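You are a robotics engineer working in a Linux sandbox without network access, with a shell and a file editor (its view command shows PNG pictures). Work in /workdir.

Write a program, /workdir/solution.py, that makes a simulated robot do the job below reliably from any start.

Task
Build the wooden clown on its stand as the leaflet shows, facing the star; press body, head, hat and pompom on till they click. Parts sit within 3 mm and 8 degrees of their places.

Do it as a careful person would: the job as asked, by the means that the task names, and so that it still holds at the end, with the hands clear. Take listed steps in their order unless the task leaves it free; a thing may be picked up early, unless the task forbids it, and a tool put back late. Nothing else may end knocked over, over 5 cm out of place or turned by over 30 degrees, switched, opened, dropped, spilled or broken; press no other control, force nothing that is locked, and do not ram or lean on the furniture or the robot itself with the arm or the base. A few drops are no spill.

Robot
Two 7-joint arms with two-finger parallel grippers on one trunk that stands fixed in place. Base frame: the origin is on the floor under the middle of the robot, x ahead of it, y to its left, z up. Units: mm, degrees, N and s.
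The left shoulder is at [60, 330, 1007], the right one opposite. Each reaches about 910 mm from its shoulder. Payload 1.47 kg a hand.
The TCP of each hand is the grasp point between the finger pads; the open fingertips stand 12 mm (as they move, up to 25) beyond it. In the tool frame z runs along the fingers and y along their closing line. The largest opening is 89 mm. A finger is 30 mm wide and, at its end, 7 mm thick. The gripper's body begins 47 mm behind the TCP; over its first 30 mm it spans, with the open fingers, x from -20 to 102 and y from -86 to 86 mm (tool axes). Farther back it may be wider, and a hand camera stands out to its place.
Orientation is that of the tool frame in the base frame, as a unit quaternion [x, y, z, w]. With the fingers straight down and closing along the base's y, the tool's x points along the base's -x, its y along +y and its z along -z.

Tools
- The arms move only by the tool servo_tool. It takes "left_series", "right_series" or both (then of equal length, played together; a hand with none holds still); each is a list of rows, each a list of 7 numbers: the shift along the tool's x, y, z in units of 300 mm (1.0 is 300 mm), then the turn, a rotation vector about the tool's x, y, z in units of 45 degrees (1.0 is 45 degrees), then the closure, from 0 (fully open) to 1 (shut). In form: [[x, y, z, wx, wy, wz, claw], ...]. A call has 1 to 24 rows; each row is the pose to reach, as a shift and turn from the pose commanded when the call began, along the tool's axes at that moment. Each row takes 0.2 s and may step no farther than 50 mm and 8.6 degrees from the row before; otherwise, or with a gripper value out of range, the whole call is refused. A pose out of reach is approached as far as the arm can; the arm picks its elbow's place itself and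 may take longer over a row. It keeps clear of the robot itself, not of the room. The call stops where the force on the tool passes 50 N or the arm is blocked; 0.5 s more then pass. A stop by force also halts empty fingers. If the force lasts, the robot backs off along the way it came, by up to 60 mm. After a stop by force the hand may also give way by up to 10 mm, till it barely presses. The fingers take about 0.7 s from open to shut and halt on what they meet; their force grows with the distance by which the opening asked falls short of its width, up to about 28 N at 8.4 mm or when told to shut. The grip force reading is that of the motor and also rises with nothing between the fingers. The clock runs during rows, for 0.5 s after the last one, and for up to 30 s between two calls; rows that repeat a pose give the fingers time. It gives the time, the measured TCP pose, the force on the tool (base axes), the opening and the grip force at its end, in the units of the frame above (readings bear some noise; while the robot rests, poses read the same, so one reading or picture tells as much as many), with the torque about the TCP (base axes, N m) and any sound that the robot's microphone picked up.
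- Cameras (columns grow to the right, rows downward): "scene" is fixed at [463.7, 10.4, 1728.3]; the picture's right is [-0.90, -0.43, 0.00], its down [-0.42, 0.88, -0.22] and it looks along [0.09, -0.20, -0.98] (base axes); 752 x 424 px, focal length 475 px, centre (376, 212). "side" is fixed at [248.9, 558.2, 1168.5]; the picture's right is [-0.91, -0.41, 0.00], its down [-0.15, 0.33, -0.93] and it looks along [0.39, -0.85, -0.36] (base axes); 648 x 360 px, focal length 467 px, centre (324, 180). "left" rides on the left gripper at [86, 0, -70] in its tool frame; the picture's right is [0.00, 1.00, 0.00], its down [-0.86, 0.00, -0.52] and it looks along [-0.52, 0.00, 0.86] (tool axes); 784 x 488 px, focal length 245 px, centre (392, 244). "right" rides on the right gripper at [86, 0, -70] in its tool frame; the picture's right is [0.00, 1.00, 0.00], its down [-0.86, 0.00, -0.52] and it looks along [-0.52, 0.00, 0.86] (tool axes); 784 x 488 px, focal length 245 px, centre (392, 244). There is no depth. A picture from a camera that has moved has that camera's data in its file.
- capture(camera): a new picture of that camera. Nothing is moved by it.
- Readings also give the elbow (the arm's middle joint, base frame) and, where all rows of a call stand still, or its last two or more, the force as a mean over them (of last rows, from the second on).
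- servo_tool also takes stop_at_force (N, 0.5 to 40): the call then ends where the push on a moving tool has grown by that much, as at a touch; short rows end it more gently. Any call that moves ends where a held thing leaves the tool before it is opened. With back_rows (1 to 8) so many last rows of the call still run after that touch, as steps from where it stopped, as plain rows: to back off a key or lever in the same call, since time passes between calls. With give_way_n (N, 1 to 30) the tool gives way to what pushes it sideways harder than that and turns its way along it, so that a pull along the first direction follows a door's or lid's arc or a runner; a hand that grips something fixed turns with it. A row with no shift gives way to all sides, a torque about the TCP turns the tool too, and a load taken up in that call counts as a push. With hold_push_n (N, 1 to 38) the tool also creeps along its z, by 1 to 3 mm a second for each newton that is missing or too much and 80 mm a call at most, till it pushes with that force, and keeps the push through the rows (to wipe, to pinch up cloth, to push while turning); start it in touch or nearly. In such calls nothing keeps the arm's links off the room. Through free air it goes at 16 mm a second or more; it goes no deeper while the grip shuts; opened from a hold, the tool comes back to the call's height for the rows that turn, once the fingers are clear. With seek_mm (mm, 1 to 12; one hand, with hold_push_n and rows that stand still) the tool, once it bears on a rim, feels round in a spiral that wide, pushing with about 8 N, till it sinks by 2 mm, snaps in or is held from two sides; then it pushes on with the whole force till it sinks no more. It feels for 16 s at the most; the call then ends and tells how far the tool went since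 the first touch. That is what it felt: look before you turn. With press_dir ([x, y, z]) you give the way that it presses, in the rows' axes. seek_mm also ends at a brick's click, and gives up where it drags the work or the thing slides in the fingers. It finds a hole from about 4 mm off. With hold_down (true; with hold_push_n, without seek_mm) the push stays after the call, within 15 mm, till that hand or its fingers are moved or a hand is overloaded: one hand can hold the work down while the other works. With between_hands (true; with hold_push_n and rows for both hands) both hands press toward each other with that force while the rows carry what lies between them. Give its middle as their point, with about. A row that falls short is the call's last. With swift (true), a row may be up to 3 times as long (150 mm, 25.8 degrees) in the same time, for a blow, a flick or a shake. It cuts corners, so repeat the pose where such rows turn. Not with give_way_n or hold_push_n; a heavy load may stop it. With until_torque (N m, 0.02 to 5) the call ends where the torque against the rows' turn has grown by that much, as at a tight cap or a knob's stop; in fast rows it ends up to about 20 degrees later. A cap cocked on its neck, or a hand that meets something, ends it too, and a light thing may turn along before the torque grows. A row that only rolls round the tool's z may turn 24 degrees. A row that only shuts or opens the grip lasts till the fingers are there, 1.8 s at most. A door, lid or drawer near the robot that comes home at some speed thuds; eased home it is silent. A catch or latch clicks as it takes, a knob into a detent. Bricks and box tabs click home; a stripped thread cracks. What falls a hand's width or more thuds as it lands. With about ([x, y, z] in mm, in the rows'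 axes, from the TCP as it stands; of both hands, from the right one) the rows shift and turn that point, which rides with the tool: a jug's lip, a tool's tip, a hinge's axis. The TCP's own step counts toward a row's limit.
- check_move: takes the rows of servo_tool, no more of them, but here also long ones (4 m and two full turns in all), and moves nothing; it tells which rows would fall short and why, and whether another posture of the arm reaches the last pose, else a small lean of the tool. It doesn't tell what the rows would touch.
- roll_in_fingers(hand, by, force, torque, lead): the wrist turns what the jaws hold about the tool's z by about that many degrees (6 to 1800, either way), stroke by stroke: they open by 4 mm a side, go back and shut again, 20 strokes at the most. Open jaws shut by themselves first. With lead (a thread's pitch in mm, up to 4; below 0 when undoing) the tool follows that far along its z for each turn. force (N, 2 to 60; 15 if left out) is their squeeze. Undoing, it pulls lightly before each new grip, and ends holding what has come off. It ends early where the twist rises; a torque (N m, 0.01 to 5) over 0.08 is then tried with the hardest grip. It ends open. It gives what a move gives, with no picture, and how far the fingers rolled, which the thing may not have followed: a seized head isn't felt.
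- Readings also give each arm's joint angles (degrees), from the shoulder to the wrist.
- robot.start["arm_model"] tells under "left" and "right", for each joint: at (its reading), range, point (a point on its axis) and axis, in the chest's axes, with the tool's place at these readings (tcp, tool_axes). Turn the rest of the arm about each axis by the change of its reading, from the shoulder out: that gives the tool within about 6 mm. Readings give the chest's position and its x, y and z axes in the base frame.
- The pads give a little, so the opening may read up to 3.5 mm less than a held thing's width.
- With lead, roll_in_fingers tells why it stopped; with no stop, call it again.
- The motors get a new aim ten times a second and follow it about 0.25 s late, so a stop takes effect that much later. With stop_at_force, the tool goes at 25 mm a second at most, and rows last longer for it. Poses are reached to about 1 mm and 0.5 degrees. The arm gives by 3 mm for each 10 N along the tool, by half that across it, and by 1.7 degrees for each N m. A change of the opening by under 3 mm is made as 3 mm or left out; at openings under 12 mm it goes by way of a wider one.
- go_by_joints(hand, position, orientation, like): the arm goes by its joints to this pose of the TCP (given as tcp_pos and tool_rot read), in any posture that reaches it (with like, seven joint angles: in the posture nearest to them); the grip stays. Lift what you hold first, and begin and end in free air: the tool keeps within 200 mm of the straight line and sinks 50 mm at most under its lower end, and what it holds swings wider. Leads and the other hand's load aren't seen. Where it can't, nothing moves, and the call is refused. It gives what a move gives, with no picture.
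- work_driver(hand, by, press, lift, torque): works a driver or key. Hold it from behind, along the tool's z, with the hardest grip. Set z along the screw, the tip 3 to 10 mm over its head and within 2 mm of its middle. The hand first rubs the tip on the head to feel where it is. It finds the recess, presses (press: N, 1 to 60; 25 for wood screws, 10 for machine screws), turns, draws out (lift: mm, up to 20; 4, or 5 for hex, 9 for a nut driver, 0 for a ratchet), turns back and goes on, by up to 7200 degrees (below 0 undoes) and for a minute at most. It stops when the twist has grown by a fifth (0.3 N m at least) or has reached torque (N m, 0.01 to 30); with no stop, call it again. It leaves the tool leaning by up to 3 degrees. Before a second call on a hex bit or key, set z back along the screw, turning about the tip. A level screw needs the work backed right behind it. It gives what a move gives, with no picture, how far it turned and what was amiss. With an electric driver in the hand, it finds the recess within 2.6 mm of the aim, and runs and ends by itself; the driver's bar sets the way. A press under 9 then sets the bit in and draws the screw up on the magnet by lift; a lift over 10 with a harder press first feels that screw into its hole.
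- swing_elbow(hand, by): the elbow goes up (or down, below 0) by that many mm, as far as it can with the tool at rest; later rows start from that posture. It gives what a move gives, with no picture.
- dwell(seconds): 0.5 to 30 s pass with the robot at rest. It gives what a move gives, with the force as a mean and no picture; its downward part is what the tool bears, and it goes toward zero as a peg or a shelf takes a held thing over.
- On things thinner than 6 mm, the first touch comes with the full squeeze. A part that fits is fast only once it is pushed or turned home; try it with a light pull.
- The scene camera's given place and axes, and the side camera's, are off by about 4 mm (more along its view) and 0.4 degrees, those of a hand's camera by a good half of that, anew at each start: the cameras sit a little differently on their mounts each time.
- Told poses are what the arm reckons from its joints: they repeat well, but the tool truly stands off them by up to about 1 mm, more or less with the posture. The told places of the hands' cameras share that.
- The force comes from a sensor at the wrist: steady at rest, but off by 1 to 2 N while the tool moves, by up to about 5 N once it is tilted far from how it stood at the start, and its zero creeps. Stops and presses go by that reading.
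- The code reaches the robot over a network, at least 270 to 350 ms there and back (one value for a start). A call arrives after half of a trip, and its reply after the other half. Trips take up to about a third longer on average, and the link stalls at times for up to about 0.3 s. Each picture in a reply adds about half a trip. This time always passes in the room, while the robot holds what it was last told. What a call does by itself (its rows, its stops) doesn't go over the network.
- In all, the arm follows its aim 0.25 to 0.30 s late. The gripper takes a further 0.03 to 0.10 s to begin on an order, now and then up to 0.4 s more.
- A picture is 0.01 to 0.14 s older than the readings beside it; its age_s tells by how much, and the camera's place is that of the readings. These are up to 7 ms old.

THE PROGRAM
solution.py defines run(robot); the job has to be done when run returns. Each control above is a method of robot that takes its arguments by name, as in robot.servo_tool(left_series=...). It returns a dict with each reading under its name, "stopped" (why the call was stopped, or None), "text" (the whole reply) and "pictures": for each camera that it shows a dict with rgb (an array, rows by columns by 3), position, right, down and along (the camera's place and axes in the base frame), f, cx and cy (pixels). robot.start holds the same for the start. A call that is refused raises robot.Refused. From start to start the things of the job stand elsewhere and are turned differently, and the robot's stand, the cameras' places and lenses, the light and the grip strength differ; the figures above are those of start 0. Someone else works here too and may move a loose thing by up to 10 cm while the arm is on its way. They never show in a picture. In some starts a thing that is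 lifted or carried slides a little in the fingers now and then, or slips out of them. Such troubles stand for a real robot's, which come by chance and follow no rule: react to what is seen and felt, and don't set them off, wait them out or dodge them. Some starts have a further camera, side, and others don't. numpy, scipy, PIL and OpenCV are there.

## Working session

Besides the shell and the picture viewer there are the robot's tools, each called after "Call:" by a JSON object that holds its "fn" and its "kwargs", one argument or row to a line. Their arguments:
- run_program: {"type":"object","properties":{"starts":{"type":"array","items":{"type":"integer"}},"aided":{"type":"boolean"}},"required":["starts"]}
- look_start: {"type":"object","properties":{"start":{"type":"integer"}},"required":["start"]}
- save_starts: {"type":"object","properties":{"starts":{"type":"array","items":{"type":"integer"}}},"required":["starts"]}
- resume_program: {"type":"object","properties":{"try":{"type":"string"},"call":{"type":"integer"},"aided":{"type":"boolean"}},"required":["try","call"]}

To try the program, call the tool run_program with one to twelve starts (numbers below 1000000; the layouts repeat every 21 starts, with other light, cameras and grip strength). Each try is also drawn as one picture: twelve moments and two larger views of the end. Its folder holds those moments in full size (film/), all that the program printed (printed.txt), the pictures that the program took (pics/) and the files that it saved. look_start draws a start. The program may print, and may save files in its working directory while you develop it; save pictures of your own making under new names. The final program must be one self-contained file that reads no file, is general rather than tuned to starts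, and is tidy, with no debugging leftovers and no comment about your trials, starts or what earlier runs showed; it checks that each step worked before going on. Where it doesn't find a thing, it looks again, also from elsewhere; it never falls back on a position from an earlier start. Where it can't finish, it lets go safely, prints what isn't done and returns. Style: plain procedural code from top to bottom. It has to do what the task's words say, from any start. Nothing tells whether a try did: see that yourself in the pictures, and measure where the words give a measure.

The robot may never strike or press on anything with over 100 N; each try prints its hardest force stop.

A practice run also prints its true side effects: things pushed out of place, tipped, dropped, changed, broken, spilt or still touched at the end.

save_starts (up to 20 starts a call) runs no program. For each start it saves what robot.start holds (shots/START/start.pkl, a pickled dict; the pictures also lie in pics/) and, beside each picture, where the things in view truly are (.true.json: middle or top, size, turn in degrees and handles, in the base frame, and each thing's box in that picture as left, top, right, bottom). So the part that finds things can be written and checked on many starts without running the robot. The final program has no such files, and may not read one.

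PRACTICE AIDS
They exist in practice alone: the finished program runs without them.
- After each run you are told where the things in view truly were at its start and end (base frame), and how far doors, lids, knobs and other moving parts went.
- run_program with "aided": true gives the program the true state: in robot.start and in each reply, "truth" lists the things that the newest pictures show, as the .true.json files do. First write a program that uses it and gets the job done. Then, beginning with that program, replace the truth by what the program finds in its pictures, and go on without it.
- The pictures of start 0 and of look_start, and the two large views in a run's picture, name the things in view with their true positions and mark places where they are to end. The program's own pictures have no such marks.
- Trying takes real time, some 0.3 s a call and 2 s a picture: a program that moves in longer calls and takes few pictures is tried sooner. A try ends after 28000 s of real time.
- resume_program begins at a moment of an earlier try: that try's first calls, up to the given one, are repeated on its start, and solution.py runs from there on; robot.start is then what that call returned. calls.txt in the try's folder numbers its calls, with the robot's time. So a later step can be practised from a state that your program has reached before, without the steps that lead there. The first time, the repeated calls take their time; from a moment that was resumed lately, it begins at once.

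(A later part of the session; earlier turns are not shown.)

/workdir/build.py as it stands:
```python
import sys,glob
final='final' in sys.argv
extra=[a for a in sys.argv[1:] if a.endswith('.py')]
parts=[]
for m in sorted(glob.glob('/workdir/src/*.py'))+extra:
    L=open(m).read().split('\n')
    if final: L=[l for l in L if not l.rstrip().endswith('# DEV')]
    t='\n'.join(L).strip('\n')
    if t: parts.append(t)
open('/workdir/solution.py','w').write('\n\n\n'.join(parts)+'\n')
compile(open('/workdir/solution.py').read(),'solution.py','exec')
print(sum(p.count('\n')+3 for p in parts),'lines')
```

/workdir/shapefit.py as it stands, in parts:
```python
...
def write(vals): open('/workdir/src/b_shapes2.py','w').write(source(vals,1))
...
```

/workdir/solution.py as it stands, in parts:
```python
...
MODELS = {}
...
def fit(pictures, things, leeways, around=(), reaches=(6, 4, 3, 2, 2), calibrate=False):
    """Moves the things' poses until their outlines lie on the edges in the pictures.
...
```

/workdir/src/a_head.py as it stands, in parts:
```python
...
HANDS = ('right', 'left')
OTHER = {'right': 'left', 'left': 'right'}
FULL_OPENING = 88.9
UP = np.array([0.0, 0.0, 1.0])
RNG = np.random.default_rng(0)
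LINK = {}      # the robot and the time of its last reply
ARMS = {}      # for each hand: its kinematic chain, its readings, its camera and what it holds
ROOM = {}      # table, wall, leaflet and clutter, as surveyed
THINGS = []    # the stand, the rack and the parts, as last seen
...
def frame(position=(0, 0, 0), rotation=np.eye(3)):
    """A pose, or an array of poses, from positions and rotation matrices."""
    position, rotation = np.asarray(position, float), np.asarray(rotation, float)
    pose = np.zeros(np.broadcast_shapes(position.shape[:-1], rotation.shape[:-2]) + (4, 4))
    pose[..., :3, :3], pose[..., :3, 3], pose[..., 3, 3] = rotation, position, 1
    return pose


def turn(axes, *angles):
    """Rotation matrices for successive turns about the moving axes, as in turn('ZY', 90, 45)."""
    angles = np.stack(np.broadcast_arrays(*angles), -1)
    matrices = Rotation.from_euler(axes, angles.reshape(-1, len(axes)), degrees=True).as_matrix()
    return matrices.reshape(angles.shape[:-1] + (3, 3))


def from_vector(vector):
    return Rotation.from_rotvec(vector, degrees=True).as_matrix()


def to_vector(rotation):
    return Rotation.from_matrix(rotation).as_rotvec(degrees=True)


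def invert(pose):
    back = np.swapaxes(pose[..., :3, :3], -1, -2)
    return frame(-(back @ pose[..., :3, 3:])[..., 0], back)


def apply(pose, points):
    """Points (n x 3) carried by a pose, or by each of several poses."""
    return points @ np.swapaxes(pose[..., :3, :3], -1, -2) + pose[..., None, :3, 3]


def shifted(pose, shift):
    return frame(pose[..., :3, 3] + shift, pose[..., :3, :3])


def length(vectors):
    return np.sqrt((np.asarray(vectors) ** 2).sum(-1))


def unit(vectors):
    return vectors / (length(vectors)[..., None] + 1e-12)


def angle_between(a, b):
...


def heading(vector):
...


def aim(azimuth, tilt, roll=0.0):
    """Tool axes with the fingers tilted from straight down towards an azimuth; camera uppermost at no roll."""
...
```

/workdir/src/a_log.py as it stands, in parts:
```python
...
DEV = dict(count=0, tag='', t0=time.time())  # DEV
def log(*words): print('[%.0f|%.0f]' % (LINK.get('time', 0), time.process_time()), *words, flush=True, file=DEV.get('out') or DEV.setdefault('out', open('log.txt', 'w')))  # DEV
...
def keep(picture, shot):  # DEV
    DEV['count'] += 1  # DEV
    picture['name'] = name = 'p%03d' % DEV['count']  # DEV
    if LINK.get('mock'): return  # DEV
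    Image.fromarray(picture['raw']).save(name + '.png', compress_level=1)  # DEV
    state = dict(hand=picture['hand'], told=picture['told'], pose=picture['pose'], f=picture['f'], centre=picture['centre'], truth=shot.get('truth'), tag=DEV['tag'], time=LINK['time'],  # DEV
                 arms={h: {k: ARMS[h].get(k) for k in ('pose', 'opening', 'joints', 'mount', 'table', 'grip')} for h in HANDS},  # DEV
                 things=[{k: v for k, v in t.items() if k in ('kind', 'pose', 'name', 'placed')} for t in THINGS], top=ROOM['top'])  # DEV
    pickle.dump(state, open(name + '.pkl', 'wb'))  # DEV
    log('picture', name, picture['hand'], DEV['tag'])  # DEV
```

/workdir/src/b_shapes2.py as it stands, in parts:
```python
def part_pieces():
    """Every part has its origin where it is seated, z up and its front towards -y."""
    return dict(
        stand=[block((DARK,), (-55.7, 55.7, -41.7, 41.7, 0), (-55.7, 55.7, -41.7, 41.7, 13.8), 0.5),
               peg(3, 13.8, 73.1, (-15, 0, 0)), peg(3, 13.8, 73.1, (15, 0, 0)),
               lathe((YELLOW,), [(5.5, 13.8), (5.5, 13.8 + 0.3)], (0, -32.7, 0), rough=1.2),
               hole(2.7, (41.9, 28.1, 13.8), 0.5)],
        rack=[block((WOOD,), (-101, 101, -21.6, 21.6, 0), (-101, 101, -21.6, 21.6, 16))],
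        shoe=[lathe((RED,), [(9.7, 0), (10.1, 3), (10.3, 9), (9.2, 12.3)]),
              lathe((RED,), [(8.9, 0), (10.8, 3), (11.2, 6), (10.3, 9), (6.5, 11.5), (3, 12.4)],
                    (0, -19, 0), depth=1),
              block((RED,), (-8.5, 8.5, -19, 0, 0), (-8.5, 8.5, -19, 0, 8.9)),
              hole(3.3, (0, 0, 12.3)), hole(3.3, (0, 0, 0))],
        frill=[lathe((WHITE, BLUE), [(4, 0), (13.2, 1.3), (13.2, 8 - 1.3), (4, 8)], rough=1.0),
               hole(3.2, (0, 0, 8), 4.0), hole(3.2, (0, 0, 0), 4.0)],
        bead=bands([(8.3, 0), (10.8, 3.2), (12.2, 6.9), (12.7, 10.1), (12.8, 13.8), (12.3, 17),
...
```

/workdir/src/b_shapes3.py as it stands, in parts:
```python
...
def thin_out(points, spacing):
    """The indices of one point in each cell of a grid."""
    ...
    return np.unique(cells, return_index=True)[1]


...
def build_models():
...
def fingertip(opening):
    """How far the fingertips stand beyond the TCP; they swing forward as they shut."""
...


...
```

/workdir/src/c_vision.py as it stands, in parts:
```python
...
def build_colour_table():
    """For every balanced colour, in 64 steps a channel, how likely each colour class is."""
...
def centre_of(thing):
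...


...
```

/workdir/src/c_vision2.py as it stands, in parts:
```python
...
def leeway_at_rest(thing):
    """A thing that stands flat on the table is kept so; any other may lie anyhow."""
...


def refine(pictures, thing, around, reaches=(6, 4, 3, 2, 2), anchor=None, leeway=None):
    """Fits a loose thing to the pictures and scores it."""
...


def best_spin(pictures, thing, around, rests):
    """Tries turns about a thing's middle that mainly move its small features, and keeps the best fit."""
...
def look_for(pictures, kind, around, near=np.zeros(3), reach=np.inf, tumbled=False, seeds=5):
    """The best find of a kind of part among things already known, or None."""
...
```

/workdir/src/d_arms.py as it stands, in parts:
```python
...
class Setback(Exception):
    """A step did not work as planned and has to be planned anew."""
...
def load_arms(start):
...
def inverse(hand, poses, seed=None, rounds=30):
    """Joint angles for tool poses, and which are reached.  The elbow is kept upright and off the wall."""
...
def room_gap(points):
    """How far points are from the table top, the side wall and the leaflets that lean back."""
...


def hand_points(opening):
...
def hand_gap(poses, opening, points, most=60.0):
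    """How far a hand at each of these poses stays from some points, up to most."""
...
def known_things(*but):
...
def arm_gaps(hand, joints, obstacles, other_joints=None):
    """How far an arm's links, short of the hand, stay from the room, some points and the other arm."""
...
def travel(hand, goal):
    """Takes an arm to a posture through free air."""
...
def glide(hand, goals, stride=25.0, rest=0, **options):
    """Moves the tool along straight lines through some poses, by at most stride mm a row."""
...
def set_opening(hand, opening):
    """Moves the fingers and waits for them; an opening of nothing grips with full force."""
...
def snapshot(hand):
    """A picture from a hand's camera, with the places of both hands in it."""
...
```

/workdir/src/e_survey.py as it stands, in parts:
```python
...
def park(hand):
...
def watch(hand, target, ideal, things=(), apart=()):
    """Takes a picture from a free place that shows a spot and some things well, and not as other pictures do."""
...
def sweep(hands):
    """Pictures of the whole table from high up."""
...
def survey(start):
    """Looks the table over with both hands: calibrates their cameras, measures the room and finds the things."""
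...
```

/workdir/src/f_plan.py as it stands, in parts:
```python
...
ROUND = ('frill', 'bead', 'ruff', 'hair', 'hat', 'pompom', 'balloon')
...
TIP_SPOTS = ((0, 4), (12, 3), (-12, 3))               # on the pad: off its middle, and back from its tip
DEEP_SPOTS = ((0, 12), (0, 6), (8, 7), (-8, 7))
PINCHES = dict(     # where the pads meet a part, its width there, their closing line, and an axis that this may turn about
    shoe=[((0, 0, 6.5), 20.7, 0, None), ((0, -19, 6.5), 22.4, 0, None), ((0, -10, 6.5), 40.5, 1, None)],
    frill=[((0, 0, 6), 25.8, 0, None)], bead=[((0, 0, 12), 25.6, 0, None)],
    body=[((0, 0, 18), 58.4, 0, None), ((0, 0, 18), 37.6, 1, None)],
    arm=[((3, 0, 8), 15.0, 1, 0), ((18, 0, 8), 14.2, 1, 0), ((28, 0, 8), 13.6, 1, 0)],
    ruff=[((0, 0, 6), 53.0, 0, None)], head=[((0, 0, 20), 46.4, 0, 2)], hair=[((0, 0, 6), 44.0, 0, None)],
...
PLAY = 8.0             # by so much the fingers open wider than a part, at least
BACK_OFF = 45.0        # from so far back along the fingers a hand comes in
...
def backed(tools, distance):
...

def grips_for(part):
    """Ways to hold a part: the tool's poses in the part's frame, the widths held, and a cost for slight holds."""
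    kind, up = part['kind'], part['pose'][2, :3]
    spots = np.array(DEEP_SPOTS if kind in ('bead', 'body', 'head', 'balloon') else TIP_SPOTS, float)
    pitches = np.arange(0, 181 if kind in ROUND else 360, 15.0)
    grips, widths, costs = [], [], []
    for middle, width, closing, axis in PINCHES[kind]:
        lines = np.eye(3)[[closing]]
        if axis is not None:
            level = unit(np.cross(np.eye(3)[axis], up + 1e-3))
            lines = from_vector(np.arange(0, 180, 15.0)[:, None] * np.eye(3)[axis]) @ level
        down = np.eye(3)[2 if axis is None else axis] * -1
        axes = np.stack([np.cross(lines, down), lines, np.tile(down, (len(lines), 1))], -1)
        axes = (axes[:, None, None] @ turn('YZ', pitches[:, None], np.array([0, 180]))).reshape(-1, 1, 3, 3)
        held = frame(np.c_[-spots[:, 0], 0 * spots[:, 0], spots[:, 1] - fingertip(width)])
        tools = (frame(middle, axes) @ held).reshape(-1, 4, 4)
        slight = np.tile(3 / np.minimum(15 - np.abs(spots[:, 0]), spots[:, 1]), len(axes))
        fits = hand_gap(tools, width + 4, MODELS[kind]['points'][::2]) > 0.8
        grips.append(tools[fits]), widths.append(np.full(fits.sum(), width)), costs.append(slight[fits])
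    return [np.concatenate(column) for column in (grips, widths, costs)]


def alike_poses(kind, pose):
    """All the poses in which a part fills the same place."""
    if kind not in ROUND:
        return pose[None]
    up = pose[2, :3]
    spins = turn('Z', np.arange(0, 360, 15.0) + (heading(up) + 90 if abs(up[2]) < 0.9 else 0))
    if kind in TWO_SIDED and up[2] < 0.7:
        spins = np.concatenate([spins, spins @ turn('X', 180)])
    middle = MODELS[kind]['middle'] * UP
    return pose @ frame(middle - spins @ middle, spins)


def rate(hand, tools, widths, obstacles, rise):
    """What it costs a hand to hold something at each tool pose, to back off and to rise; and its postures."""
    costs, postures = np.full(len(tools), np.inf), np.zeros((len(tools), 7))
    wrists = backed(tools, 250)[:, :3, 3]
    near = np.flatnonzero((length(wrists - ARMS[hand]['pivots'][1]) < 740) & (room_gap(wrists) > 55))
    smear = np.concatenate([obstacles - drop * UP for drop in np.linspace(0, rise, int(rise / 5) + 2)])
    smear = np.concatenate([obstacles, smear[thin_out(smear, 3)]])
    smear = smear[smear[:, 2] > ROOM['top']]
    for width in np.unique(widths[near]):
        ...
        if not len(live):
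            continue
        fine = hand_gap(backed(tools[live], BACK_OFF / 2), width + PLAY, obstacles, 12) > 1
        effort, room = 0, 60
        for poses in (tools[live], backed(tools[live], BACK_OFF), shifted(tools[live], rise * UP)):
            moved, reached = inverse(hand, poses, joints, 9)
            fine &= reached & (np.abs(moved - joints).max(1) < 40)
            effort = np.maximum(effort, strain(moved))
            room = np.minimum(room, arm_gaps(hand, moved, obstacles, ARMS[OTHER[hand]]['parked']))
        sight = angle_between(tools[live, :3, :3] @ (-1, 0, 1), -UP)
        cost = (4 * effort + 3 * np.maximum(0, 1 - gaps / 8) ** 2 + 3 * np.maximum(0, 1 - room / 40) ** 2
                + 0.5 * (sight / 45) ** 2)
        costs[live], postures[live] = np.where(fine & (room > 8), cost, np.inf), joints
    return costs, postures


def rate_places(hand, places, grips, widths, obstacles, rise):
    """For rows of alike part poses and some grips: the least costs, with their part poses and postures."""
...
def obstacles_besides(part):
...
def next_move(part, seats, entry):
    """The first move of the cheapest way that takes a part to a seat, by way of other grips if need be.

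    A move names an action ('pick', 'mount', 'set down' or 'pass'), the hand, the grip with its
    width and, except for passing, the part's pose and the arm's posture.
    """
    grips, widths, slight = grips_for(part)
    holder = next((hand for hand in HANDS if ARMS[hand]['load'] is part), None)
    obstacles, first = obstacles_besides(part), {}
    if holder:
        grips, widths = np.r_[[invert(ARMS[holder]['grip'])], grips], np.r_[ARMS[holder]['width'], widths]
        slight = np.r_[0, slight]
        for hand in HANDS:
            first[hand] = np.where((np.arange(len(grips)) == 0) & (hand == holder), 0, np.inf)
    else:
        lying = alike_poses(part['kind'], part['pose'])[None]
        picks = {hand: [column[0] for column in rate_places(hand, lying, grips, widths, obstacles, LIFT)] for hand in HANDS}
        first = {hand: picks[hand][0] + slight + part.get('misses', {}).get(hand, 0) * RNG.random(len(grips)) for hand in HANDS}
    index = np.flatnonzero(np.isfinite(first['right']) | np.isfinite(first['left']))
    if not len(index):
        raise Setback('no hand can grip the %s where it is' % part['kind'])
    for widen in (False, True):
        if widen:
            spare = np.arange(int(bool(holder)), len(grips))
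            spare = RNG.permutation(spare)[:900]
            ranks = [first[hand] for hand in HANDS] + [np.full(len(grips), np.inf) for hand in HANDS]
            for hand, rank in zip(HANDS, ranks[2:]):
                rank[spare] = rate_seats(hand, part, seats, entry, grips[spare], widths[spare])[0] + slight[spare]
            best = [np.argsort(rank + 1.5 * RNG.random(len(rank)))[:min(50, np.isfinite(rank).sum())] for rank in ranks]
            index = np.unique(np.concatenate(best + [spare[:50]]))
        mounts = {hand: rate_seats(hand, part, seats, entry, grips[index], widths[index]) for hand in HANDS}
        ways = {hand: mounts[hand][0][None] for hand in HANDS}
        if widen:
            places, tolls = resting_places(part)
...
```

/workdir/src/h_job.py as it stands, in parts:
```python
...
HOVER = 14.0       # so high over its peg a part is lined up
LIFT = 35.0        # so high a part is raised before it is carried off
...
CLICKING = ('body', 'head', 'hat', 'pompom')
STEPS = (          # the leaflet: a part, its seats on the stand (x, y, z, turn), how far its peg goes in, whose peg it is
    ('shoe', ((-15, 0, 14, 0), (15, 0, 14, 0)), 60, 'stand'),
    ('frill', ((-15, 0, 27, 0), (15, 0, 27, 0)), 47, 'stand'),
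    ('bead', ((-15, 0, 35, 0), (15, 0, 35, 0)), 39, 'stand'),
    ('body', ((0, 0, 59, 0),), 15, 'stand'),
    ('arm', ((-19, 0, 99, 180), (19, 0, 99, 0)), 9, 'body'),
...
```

View /tmp/a.png

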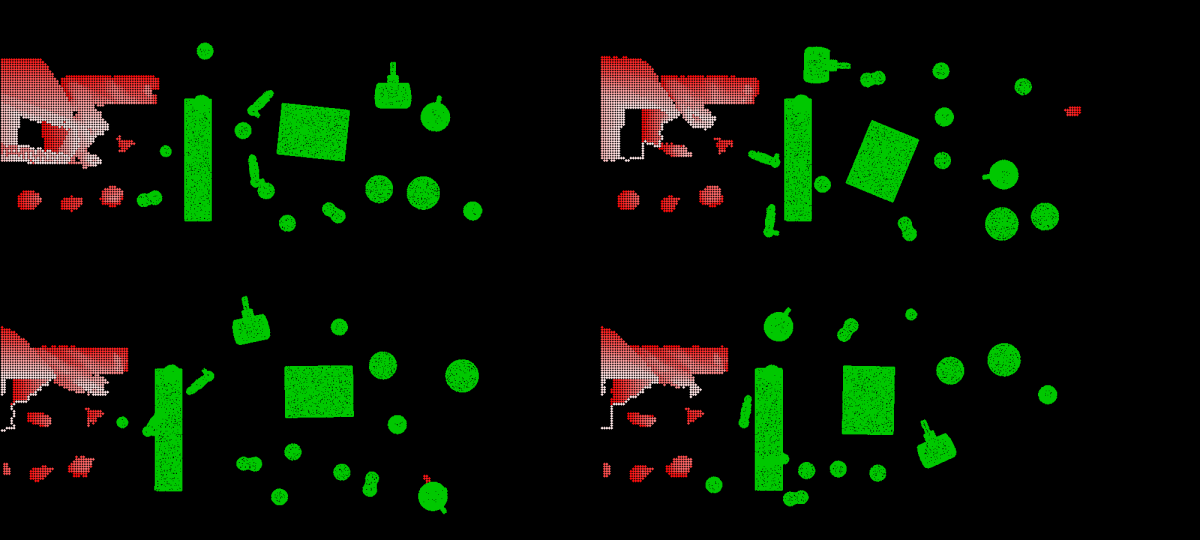

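View /tmp/b.png

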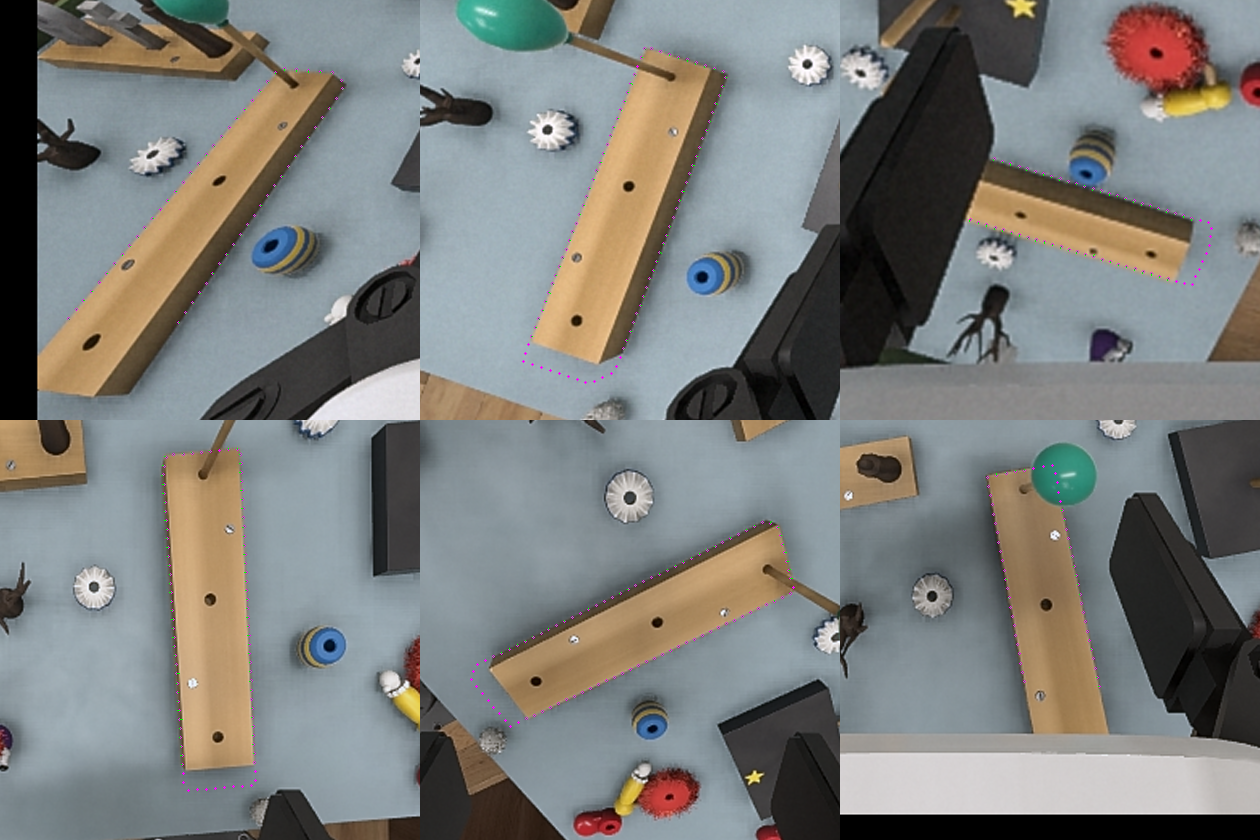

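```bash
cd /workdir; sed -i 's/(-101, 101, -21.6, 21.6, 0), (-101, 101, -21.6, 21.6, 16)/(-95, 95, -21.8, 21.8, 0), (-95, 95, -21.8, 21.8, 16)/' src/b_shapes2.py
python3 - <<'E'
s=open('/workdir/src/f_plan.py').read()
s=s.replace("((28, 0, 8), 13.6, 1, 0)],","((28, 0, 8), 13.6, 1, 0),\n         ((19.1, 0, 8), 53.8, 0, None)],")
a=s.index('def grips_for'); b=s.index('def alike_poses')
s=s[:a]+'''def grips_for(part, odd=False):
    """Ways to hold a part: the tool's poses in the part's frame, the widths held, and a cost for slight holds.

    Odd grips come from above in random ways, some of them askew, for a part that is hard to get at.
    """
    kind, up = part['kind'], part['pose'][2, :3]
    spots = np.array(DEEP_SPOTS if kind in ('bead', 'body', 'head', 'balloon') else TIP_SPOTS, float)
    pitches = np.arange(0, 181 if kind in ROUND else 360, 15.0)
    found = []
    for middle, width, closing, axis in PINCHES[kind]:
        lines = np.eye(3)[[closing]]
        if axis is not None:
            level = unit(np.cross(np.eye(3)[axis], up + 1e-3))
            lines = from_vector(np.arange(0, 180, 15.0)[:, None] * np.eye(3)[axis]) @ level
        down = np.eye(3)[2 if axis is None else axis] * -1
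        axes = np.stack([np.cross(lines, down), lines, np.tile(down, (len(lines), 1))], -1)
        axes = (axes[:, None, None] @ turn('YZ', pitches[:, None], np.array([0, 180]))).reshape(-1, 3, 3)
        for askew in (0, 8, 25) if odd else (0,):
            tried = axes
            if odd:
                tried = np.repeat(axes[(axes[:, :, 2] @ up < -0.2) & (np.abs(axes[:, :, 1] @ up) < 0.2)], 5, 0)
                swings = RNG.uniform(-1, 1, (2, len(tried), 1))
                tried = from_vector(askew * swings[0] * up) @ tried @ from_vector(swings[1] * (0, 8, 0))
            held = frame(np.c_[-spots[:, 0], 0 * spots[:, 0], spots[:, 1] - fingertip(width)])
            tools = (frame(middle, tried[:, None]) @ held).reshape(-1, 4, 4)
            slight = np.tile(3 / np.minimum(15 - np.abs(spots[:, 0]), spots[:, 1]), len(tried)) + askew / 12
            span = width + 8 * (askew > 10)
            fits = hand_gap(tools, span + 4, MODELS[kind]['points'][::2], 2) > 0.8
            found.append((tools[fits], np.full(fits.sum(), span), slight[fits] + 2 * (kind == 'arm' and closing == 0)))
    return [np.concatenate(column) for column in zip(*found)]


'''+s[b:]
old=s[s.index("    else:\n        lying = alike_poses"):s.index("    index = np.flatnonzero(np.isfinite(first['right'])")]
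s=s.replace(old,'''    else:
        lying = alike_poses(part['kind'], part['pose'])[None]
        for odd in (False, True):
            if odd:
                grips, widths, slight = map(np.concatenate, zip((grips, widths, slight), grips_for(part, odd)))
            picks = {hand: [column[0] for column in rate_places(hand, lying, grips, widths, obstacles, LIFT)]
                     for hand in HANDS}
            first = {hand: picks[hand][0] + slight + part.get('misses', 0) * RNG.random(len(grips)) for hand in HANDS}
            if min(first[hand].min() for hand in HANDS) < 4.5 or part['kind'] in ROUND:
                break
''')
s=s.replace("""            spare = np.arange(int(bool(holder)), len(grips))
""","""            spare = np.arange(int(bool(holder)), plain)
""").replace("""    holder = next((hand""","""    plain = len(grips)
    holder = next((hand""")
s=s.replace("def rate(hand, tools, widths, obstacles, rise):","def rate(hand, tools, widths, obstacles, rise):")
open('/workdir/src/f_plan.py','w').write(s)
E
cat > src/g_hands.py <<'E'
# ---------------------------------------------------------------- keeping track of things

def name_of(thing):
    return thing['kind']


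def the(kind):
    return next(thing for thing in THINGS if thing['kind'] == kind)


def placed_things():
    return [thing for thing in THINGS if 'seat' in thing]


def nearest_hands(spot):
    return sorted(HANDS, key=lambda hand: length(spot - ARMS[hand]['pivots'][0]))


def views_of(spot, slopes, hand=None, things=()):
    """Close pictures of a spot from several sides, each at its own angle from straight down."""
    pictures = []
    for hand in [hand] if hand else nearest_hands(spot):
        if ARMS[hand]['load'] is None and len(pictures) < len(slopes):
            park(OTHER[hand])
            for i, slope in list(enumerate(slopes))[len(pictures):]:
                azimuth = heading(spot - ARMS[hand]['pivots'][0]) + (-45, 45, 0)[i % 3]
                try:
                    pictures.append(watch(hand, spot, aim(azimuth, slope)[:, 2], things, pictures))
                except NoWay:
                    break
    return pictures


def still_there(thing, pictures, anchor):
    """Fits a thing to new pictures, if it is about where it was; else it counts as lost."""
    pose = thing['pose']
    axes, shifts, turns = leeway_at_rest(thing)
    leeway = (axes, np.minimum(shifts, (4, 4, 0.4)), np.minimum(turns, (1.5, 1.5, 6)))
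    refine(pictures, thing, known_things(thing), anchor=anchor, leeway=leeway)
    moved = length(centre_of(thing) - centre_of(dict(thing, pose=pose)))
    log('still there?', thing['kind'], 'score %.2f support %.2f moved' % (thing['score'], thing['support']), centre_of(thing) - centre_of(dict(thing, pose=pose)), to_vector(thing['pose'][:3, :3] @ pose[:3, :3].T), truth_error(thing))  # DEV
    if thing['score'] < 0.6 * SURE[thing['kind']] or moved > 8:
        thing.update(pose=pose, lost=True)
    elif thing['kind'] == 'stand':
        move_stand(pose)
    return not thing.get('lost')


def move_stand(former):
    """Carries the placed parts along with the stand."""
    for thing in placed_things():
        thing['pose'] = the('stand')['pose'] @ invert(former) @ thing['pose']


def inspect(part):
    """Looks closely at how a part lies."""
    pictures = views_of(centre_of(part), (55, 55), things=[part])
    if pictures:
        around = known_things(part)
        rival = look_for(pictures, part['kind'], around, centre_of(part), 25, tumbled=True)
        best = max([refine(pictures, dict(part), around)] + [rival] * bool(rival), key=lambda thing: thing['score'])
        best = best_spin(pictures, best, around, MODELS[part['kind']]['rests'])
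        part.update(pose=best['pose'], lost=best['score'] < SURE[part['kind']] - 0.3, inspected=True)
        log('inspected', part['kind'], 'score %.2f' % best['score'], truth_error(part))  # DEV


def find_again(thing):
    """Looks for a lost thing: near where it was, then all over the table."""
    kind, former = thing['kind'], thing['pose']
    spot = centre_of(thing) * [1, 1, 0] + (ROOM['top'] + 10) * UP
    for wide in (False, True):
        pictures = sweep(HANDS) if wide else views_of(spot + 70 * UP, (25, 25, 10))
        around = [other for other in known_things(thing) if kind != 'stand' or 'seat' not in other]
        for tumbled in (False, True) if thing.get('fallen') or wide else (False,):
            find = look_for(pictures, kind, around, spot, np.inf if wide else 180, tumbled and kind != 'stand', 10)
            if find and find['score'] > SURE[kind] - 0.1 - 0.15 * tumbled:
                log('found again', kind, centre_of(find), 'score %.2f' % find['score'], truth_error(find))  # DEV
                thing.update(pose=find['pose'], lost=False, inspected=False)
                near = length(ROOM['clutter'] - centre_of(thing)) < MODELS[kind]['radius'] + 8
                ROOM['clutter'] = ROOM['clutter'][~near]
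                return move_stand(former) if kind == 'stand' else None
    raise Setback('the %s is nowhere to be seen' % kind)


def measure_hold(hand, pictures, things=(), leeways=()):
    """Fits the held part, and some other things with it, and notes how it sits in the hand."""
    arm = ARMS[hand]
    part = arm['load']
    leeway = (arm['pose'][:3, :3], (3, 0.5, 3), (4, 10, 4))
    fit(pictures, [part, *things], [leeway, *leeways], known_things(part, *things), (10, 6, 4, 3, 2, 2), hand)
    change = invert(arm['pose']) @ part['pose'] @ invert(arm['grip'])  # DEV
    log('hold', part['kind'], 'support %.2f' % part['support'], 'shift', (invert(arm['pose']) @ part['pose'] - arm['grip'])[:3] @ np.r_[MODELS[part['kind']]['middle'], 1], 'turn', to_vector(change[:3, :3]), 'spread', part['spread'].round(2).tolist(), truth_error(part), [(t['kind'], round(t['support'], 2), truth_error(t)) for t in things])  # DEV
    arm['grip'] = invert(arm['pose']) @ part['pose']


# ---------------------------------------------------------------- handling

def go_to(hand, pose, posture):
    joints, reached = inverse(hand, pose, posture, 14)
    if not reached[0]:
        raise Setback('the %s arm does not reach' % hand)
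    travel(hand, joints[0])


def feel_to(hand, goal, force=6.0, stride=5.0):
    """Moves the tool straight to a pose, or till it touches; tells how far it stays short."""
    for _ in range(3):
        before = ARMS[hand]['force']
        reply = glide(hand, [goal], stride, stop_at_force=force)
        if not reply['stopped'] or length(ARMS[hand]['force'] - before) > 0.4 * force:
            break
    return length(ARMS[hand]['pose'][:3, 3] - goal[:3, 3])


def take_hold(hand, part, tool, width):
    """Comes in along the fingers and grips."""
    arm = ARMS[hand]
    start = arm['pose']
    glide(hand, [backed(tool, BACK_OFF - 12)])
    short = feel_to(hand, tool)
    if 1.0 < short < 4:
        glide(hand, [shifted(arm['pose'], UP)])
    if short < 4:
        set_opening(hand, 0)
        if width - 14 < arm['opening'] < width + 5 and arm['opening'] > 2:
            across = arm['pose'][:3, 1]
            part['pose'] = shifted(part['pose'], across * (across @ (arm['pose'] - tool)[:3, 3]))
            arm.update(load=part, grip=invert(arm['pose']) @ part['pose'], width=width)
            return
        set_opening(hand, width + PLAY)
    glide(hand, [start])
    part['misses'] = part.get('misses', 0) + 1
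    raise Setback('the %s hand got no hold of the %s' % (hand, part['kind']))


def let_go(hand):
    """Opens the fingers a little and backs off along them."""
    arm = ARMS[hand]
    arm['load'] = None
    set_opening(hand, min(max(arm['width'], arm['opening']) + PLAY, FULL_OPENING))
    glide(hand, [backed(arm['pose'], BACK_OFF)], 10)


def roomy_opening(tool, width, obstacles):
    """The widest useful opening that leaves the fingers as much room as a narrow one."""
    openings = [min(width + extra, FULL_OPENING) for extra in (PLAY, 14, 22)]
    gaps = [min(hand_gap(np.array([tool, backed(tool, 20)]), opening, obstacles, 5).min(),
                room_gap(apply(tool, hand_points(opening))).min() + 3) for opening in openings]
    return [opening for opening, gap in zip(openings, gaps) if gap >= min(gaps[0], 4)][-1]


def pick(part, move):
    hand, former = move['hand'], part['pose']
    tool = move['place'] @ move['grip']
    park(OTHER[hand])
    set_opening(hand, roomy_opening(tool, move['width'], obstacles_besides(part)))
    go_to(hand, backed(tool, BACK_OFF), move['posture'])
    if not still_there(part, [snapshot(hand)], hand):
        raise Setback('the %s is not where it was' % part['kind'])
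    change = part['pose'] @ invert(former)
    pads = backed(tool, 5 - fingertip(move['width']))[:3, 3]
    swing = turn('Z', 0 if part['kind'] in ROUND else to_vector(change[:3, :3])[2])
    tool = frame(apply(change, pads[None])[0] * [1, 1, 0] + pads * UP, swing) @ shifted(tool, -pads)
    take_hold(hand, part, tool, move['width'])
    way = part['pose'][:3, 2] if part['kind'] == 'balloon' and part['pose'][2, 2] > 0.9 else UP
    glide(hand, [shifted(ARMS[hand]['pose'], LIFT * way)], 8)
    measure_hold(hand, [snapshot(hand)])


def set_down(part, move):
    hand = move['hand']
    arm = ARMS[hand]
    park(OTHER[hand])
    go_to(hand, shifted(move['place'] @ move['grip'], LIFT * UP), move['posture'])
    measure_hold(hand, [snapshot(hand)])
    tool = move['place'] @ invert(arm['grip'])
    tool = shifted(tool, max(0, 1 - room_gap(apply(tool, hand_points(arm['opening']))).min()) * UP)
    glide(hand, [shifted(tool, 15 * UP)])
    feel_to(hand, shifted(tool, -1 * UP), 4)
    let_go(hand)
    part.update(pose=move['place'], inspected=False, fallen=True)
    still_there(part, [snapshot(hand)], hand)


def meeting_place(part, move):
    """A pose of the part, low over a free stretch of table, at which both hands can hold it; with their postures."""
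    taker, giver = move['hand'], OTHER[move['hand']]
    grips = {giver: invert(ARMS[giver]['grip']), taker: move['grip']}
    widths = {giver: ARMS[giver]['width'], taker: move['width']}
    across = unit(grips['right'][:3, 2] - grips['left'][:3, 2])
    count, obstacles = 1500, obstacles_besides(part)
    axes = (from_vector(RNG.normal(0, 22, (count, 3)) * [1, 0, 1]) @ turn('Y', RNG.uniform(0, 360, count))
            @ Rotation.align_vectors([0, 1, 0], across)[0].as_matrix())
    spots = RNG.uniform((ROOM['front'] + 50, -300, 60), (700, 150, 230), (count, 3)) + ROOM['top'] * UP
    places = frame(spots - axes @ MODELS[part['kind']]['middle'], axes)
    flat = obstacles[thin_out(obstacles * [1, 1, 0], 12), :2]
    costs = ((spots[:, 2] - ROOM['top']) / 50 + np.maximum(0, 600 - spots[:, 0]) / 40
             + np.maximum(0, 60 - length(spots[:, None, :2] - flat).min(1)) / 30)
    live, postures = np.arange(count), {hand: np.zeros((count, 7)) for hand in HANDS}
    for hand in HANDS:
        tools = places[live] @ grips[hand]
        cost, postures[hand][live] = rate(hand, tools, np.full(len(live), widths[hand]), obstacles, 0, alone=True)
        costs[live] += cost + np.where(hand_gap(tools, widths[hand], obstacles, 30) > 25, 0, np.inf)
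        live = live[np.isfinite(costs[live])]
    if len(live):
        live = live[arm_gaps('right', postures['right'][live], obstacles, postures['left'][live]) > 15]
    if not len(live):
        raise Setback('the hands find no place to meet')
    best = live[costs[live].argmin()]
    log('meeting', spots[best], 'cost %.1f' % costs[best], len(live), 'tools', [(places[best] @ grips[h])[:3, 2] for h in HANDS])  # DEV
    return places[best], {hand: postures[hand][best] for hand in HANDS}


def pass_over(part, move):
    taker, giver = move['hand'], OTHER[move['hand']]
    place, postures = meeting_place(part, move)
    park(taker)
    travel(giver, postures[giver])
    fingers = apply(invert(ARMS[giver]['grip']), hand_points(ARMS[giver]['width'] + PLAY))
    set_opening(taker, roomy_opening(place @ move['grip'], move['width'], apply(place, fingers)))
    go_to(taker, backed(part['pose'] @ move['grip'], BACK_OFF), postures[taker])
    pictures = [snapshot(hand) for hand in HANDS]
    measure_hold(giver, pictures)
    fingers = apply(invert(ARMS[giver]['grip']), hand_points(ARMS[giver]['width'] + PLAY))
    if hand_gap(move['grip'][None], ARMS[taker]['opening'], fingers, 5)[0] < 1:
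        raise Setback('the %s has slid in the fingers' % part['kind'])
    seen = refine(pictures, dict(part), known_things(part), (3, 2, 2), taker, (np.eye(3), (3, 3, 3), (1, 1, 1)))
    log('taker sees', centre_of(seen) - centre_of(part))  # DEV
    ARMS[giver]['load'] = None
    try:
        part['pose'] = seen['pose']
        take_hold(taker, part, seen['pose'] @ move['grip'], move['width'])
    except Setback:
        ARMS[giver]['load'] = part
        raise
    let_go(giver)
    measure_hold(taker, [snapshot(hand) for hand in HANDS])


def line_up(part, carrier, move, goal, entry):
    """Looks from the holding hand and from two sides with the other one; gives the tool's pose at the seat."""
    hand, stand = move['hand'], the('stand')
    arm, other = ARMS[hand], OTHER[hand]
    tip = (stand['pose'] @ goal)[:3, 3] + entry * UP
    pictures = []
    for side in (-35, 35):
        azimuth = heading(tip - ARMS[other]['pivots'][0]) + side
        try:
            pictures.append(watch(other, tip + 5 * UP, aim(azimuth, 70)[:, 2], [part, carrier], pictures))
        except NoWay:
            break
    pictures.append(snapshot(hand))
    things = [stand] + [carrier] * (carrier is not stand)
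    leeways = [(np.eye(3), (2, 2, 0.3), (0.05, 0.05, 2)), (np.eye(3), (1.5, 1.5, 1), (0.7, 0.7, 2))]
    former, anchor = stand['pose'], carrier['pose']
    measure_hold(hand, pictures, things, leeways[:len(things)])
    fitted = carrier['pose']
    move_stand(former)
    carrier['pose'] = fitted
    place = stand['pose'] @ goal
    if carrier is not stand:
        nominal = stand['pose'] @ carrier['seat']
        place = shifted(place, (apply(fitted @ invert(nominal), tip[None])[0] - tip) * [1, 1, 0])
    if part['kind'] in ROUND:
        spin = to_vector(part['pose'][:3, :3] @ place[:3, :3].T)[2]
        place = place @ frame(rotation=turn('Z', spin))
    return place @ invert(arm['grip'])


def mount(part, move, seats, entry, carrier):
    hand, stand = move['hand'], the('stand')
    arm = ARMS[hand]
    aimed = invert(stand['pose']) @ move['place']
    seat = min(seats, key=lambda seat: length((seat - aimed)[:2, 3]))
    drop = aimed[2, 3] - seat[2, 3]
    goal = shifted(aimed, -drop * UP)
    park(OTHER[hand])
    go_to(hand, shifted(move['place'] @ move['grip'], (entry - drop + HOVER) * UP), move['posture'])
    former = stand['pose']
    if not still_there(stand, [snapshot(hand)], hand):
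        raise Setback('the stand is not where it was')
    tool = line_up(part, carrier, move, goal, entry)
    above = shifted(tool, (entry + 4) * UP)
    glide(hand, [shifted(tool, (entry + 9) * UP), above], 10)
    for _ in range(2):
        if length((arm['pose'] - above)[:2, 3]) > 0.35:
            glide(hand, [above])
    DEV['tag'] = 'above'; snapshot(OTHER[hand]); log('above', truth_error(part), truth_error(carrier))  # DEV
    short = feel_to(hand, shifted(tool, drop * UP), 6, 4)
    log('descended', part['kind'], 'short %.1f of' % short, entry - drop, 'F', arm['force'])  # DEV
    if short > entry - drop - 4:
        glide(hand, [shifted(tool, (entry + HOVER) * UP)], 10)
        raise Setback('the %s missed its peg' % part['kind'])
    if part['kind'] in CLICKING:
        press(hand)
    let_go(hand)
    part.update(pose=stand['pose'] @ goal, seat=seat)
    DEV['tag'] = 'placed'  # DEV
    pictures = [snapshot(hand), snapshot(OTHER[hand])]
    former = stand['pose']
    fit(pictures, [part, stand], [(np.eye(3), (1, 1, 3), (2, 2, 5)), (np.eye(3), (3, 3, 0.3), (0.05, 0.05, 3))], known_things(part, stand), anchor=hand)
    off = invert(stand['pose'] @ goal) @ part['pose']
    log('placed', part['kind'], 'support %.2f' % part['support'], 'off', off[:3, 3], to_vector(off[:3, :3]), truth_error(part), 'stand moved', (stand['pose'] - former)[:3, 3], 'TRUE', true_seat(part))  # DEV
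    fitted = part['pose']
    move_stand(former)
    part['pose'] = fitted


def press(hand):
    arm = ARMS[hand]
    for _ in range(14):
        way = arm['pose'][:3, 2]
        reply = glide(hand, [shifted(arm['pose'], -1.5 * UP + 1.5 * way * (way @ -UP))], stop_at_force=30)
        if 'click' in reply['text'] or arm['force'][2] > 42:
            break
    glide(hand, [shifted(arm['pose'], 0.1 * arm['force'][2] * UP)])
E
cat >> src/h_job.py <<'E'


def fit_part(kind, seats, entry, carrier):
    """Brings one more part of a kind to one of the free seats."""
    stand = the('stand')
    loose = [thing for thing in THINGS if thing['kind'] == kind and 'seat' not in thing]
    if not loose:
        loose = [dict(kind=kind, pose=frame((650, -150, ROOM['top'])), lost=True)]
        THINGS.extend(loose)
    part = min(loose, key=lambda thing: (bool(thing.get('lost')), thing.get('misses', 0)))
    part = next((ARMS[hand]['load'] for hand in HANDS if ARMS[hand]['load'] is not None), part)
    for _ in range(8):
        held = any(ARMS[hand]['load'] is part for hand in HANDS)
        for thing in (stand, part):
            if thing.get('lost'):
                find_again(thing)
        if not held and (kind in ('arm', 'head') or part.get('fallen')) and not part.get('inspected'):
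            inspect(part)
            continue
        move = next_move(part, [stand['pose'] @ seat for seat in seats], entry)
        DEV['tag'] = kind + ' ' + move['action']; log('==', DEV['tag'], move['hand'], 'tilt %.0f' % angle_between((move.get('place', np.eye(4)) @ move['grip'])[:3, 2], -UP), 'width', move['width'])  # DEV
        if move['action'] == 'mount':
            return mount(part, move, seats, entry, the(carrier))
        {'pick': pick, 'set down': set_down, 'pass': pass_over}[move['action']](part, move)
    raise Setback('the %s does not get nearer to its place' % kind)


def run(robot):
    LINK['robot'] = robot
    build_models()
    build_colour_table()
    load_arms(robot.start)
    survey(robot.start)
    for kind, spots, entry, carrier in STEPS:
        for attempt in range(len(spots) + 3):
            taken = [thing['seat'][:3, 3] for thing in placed_things() if thing['kind'] == kind]
            seats = [frame(spot[:3], turn('Z', spot[3])) for spot in spots if all(spot[0] != at[0] for at in taken)]
            if not seats:
                break
            try:
                fit_part(kind, seats, entry, carrier)
            except Setback as setback:
                log('SETBACK', setback)  # DEV
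                print(setback)
        else:
            print('not done:', kind)
            return
    for hand in HANDS:
        park(hand)
E
cat >> src/a_log.py <<'E'
KIND = {'doll stand': 'stand', 'clown shoe': 'shoe', 'ankle frill': 'frill', 'striped leg bead': 'bead', 'clown body': 'body', 'clown arm': 'arm', 'neck ruff': 'ruff', 'clown head': 'head', 'yarn hair ring': 'hair', 'clown hat': 'hat', 'pompom': 'pompom', 'wooden balloon': 'balloon'}  # DEV
def true_of(thing):  # DEV
    here = apply(thing['pose'], MODELS[thing['kind']]['box'][None])[0]  # DEV
    return min([t for t in DEV.get('truth') or [] if KIND.get(t['name']) == thing['kind']], key=lambda t: length(here - t['centre']), default=None), here  # DEV
def truth_error(thing):  # DEV
    t, here = true_of(thing)  # DEV
    if t is None: return ''  # DEV
    return '<err %s tilt %.0f/%.0f yaw %.0f>' % (here - t['centre'], angle_between(thing['pose'][:3, 2], UP), t['tilt'], 0 if thing['kind'] in ROUND else (heading(thing['pose'][:3, 0]) - t['yaw'] + 180) % 360 - 180)  # DEV
def true_seat(thing):  # DEV
    t, s = true_of(thing)[0], true_of(the('stand'))[0]  # DEV
    if t is None or s is None: return ''  # DEV
    return '%s size %s tilt %s yaw %.0f' % ((np.array(t['centre']) - np.r_[s['centre'][:2], 740]) @ turn('Z', s['yaw']), t['size'], t['tilt'], (t['yaw'] - s['yaw'] + 180) % 360 - 180)  # DEV
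E
python3 - <<'E'
s=open('/workdir/src/a_log.py').read()
s=s.replace("    if LINK.get('mock'): return  # DEV\n","    DEV['truth'] = shot.get('truth')  # DEV\n")
s=s.replace("if k in ('kind', 'pose', 'name', 'placed')}","if k in ('kind', 'pose', 'seat', 'lost', 'fallen', 'inspected')}")
s=s.replace("top=ROOM['top'])","room={k: v for k, v in ROOM.items() if k != 'clutter'}, loads={h: next((i for i, t in enumerate(THINGS) if t is ARMS[h]['load']), None) for h in HANDS})")
open('/workdir/src/a_log.py','w').write(s)
s=open('/workdir/src/f_plan.py').read()
s=s.replace("def rate(hand, tools, widths, obstacles, rise):","def rate(hand, tools, widths, obstacles, rise, alone=False):")
s=s.replace("obstacles, ARMS[OTHER[hand]]['parked']))","obstacles, None if alone else ARMS[OTHER[hand]]['parked']))")
open('/workdir/src/f_plan.py','w').write(s)
E
python3 build.py
```

```text
1885 lines
```

Call:
{"fn": "run_program", "kwargs": {
  "starts": [12],
  "aided": true
}}

```text
start 12: the program ran to its end; ended at 1217 s after 711 calls; force stops 0; side effects: clown ruff is still touched; picture: runs/010_start12/film.png
truly, at the start (base frame, mm): doll stand middle [700.0, -145.0, 777.0], turned -90.0 degrees; clown shoe middle [776.0, -308.0, 747.0], turned -132.0 degrees; ankle frill middle [650.0, -52.0, 744.0], turned -60.0 degrees; striped leg bead middle [560.0, 121.0, 752.0], turned -8.0 degrees; clown arm middle [613.0, -110.0, 745.0], turned 32.0 degrees; clown shoe middle [805.0, -83.0, 747.0], turned 122.0 degrees; ankle frill middle [565.0, -444.0, 744.0], turned -180.0 degrees; striped leg bead middle [594.0, -215.0, 752.0], turned -74.0 degrees; clown arm middle [747.0, -229.0, 745.0], turned 134.0 degrees; neck ruff middle [626.0, -293.0, 744.0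], turned -80.0 degrees; yarn hair ring middle [798.0, -166.0, 744.0], turned -35.0 degrees; wooden balloon middle [725.0, 17.0, 801.0], turned -90.0 degrees; clown body middle [654.0, -451.0, 759.0], turned -116.0 degrees; clown head middle [560.0, -306.0, 756.0], turned 2.0 degrees; clown hat middle [573.0, -162.0, 756.0], turned 29.0 degrees; pompom middle [693.0, -51.0, 748.0], turned 95.0 degrees
truly, at the end (base frame, mm): doll stand middle [703.0, -144.0, 777.0], turned -91.0 degrees; clown shoe middle [693.0, -129.0, 760.0], turned -91.0 degrees; ankle frill middle [703.0, -159.0, 771.0], turned 2.0 degrees; striped leg bead middle [703.0, -158.0, 787.0], turned -151.0 degrees; clown arm middle [703.0, -181.0, 840.0], turned -92.0 degrees; clown shoe middle [693.0, -161.0, 760.0], turned -79.0 degrees; ankle frill middle [704.0, -129.0, 771.0], turned -97.0 degrees; striped leg bead middle [704.0, -129.0, 787.0], turned 110.0 degrees; clown arm middle [704.0, -106.0, 840.0], turned 87.0 degrees; neck ruff middle [703.0, -144.0, 894.0], turned -128.0 degrees; yarn hair ring middle [798.0, -166.0, 744.0], turned -35.0 degrees; wooden balloon middle [725.0, 17.0, 801.0], turned -90.0 degrees; clown body middle [703.0, -144.0, 837.0], turned -91.0 degrees; clown head middle [560.0, -306.0, 756.0], turned 2.0 degrees; clown hat middle [573.0, -162.0, 756.0], turned 29.0 degrees; pompom middle [693.0, -51.0, 748.0], turned 95.0 degrees
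the shoe has slid in the fingers
the right arm does not arrive
the body slipped out of the right hand
the left arm finds no way: it found no way there; nothing moved
the left arm finds no way: it found no way there; nothing moved
the left arm finds no way: it found no way there; nothing moved
the left arm finds no way: it found no way there; nothing moved
the left arm finds no way: it found no way there; nothing moved
not done: ruff
```

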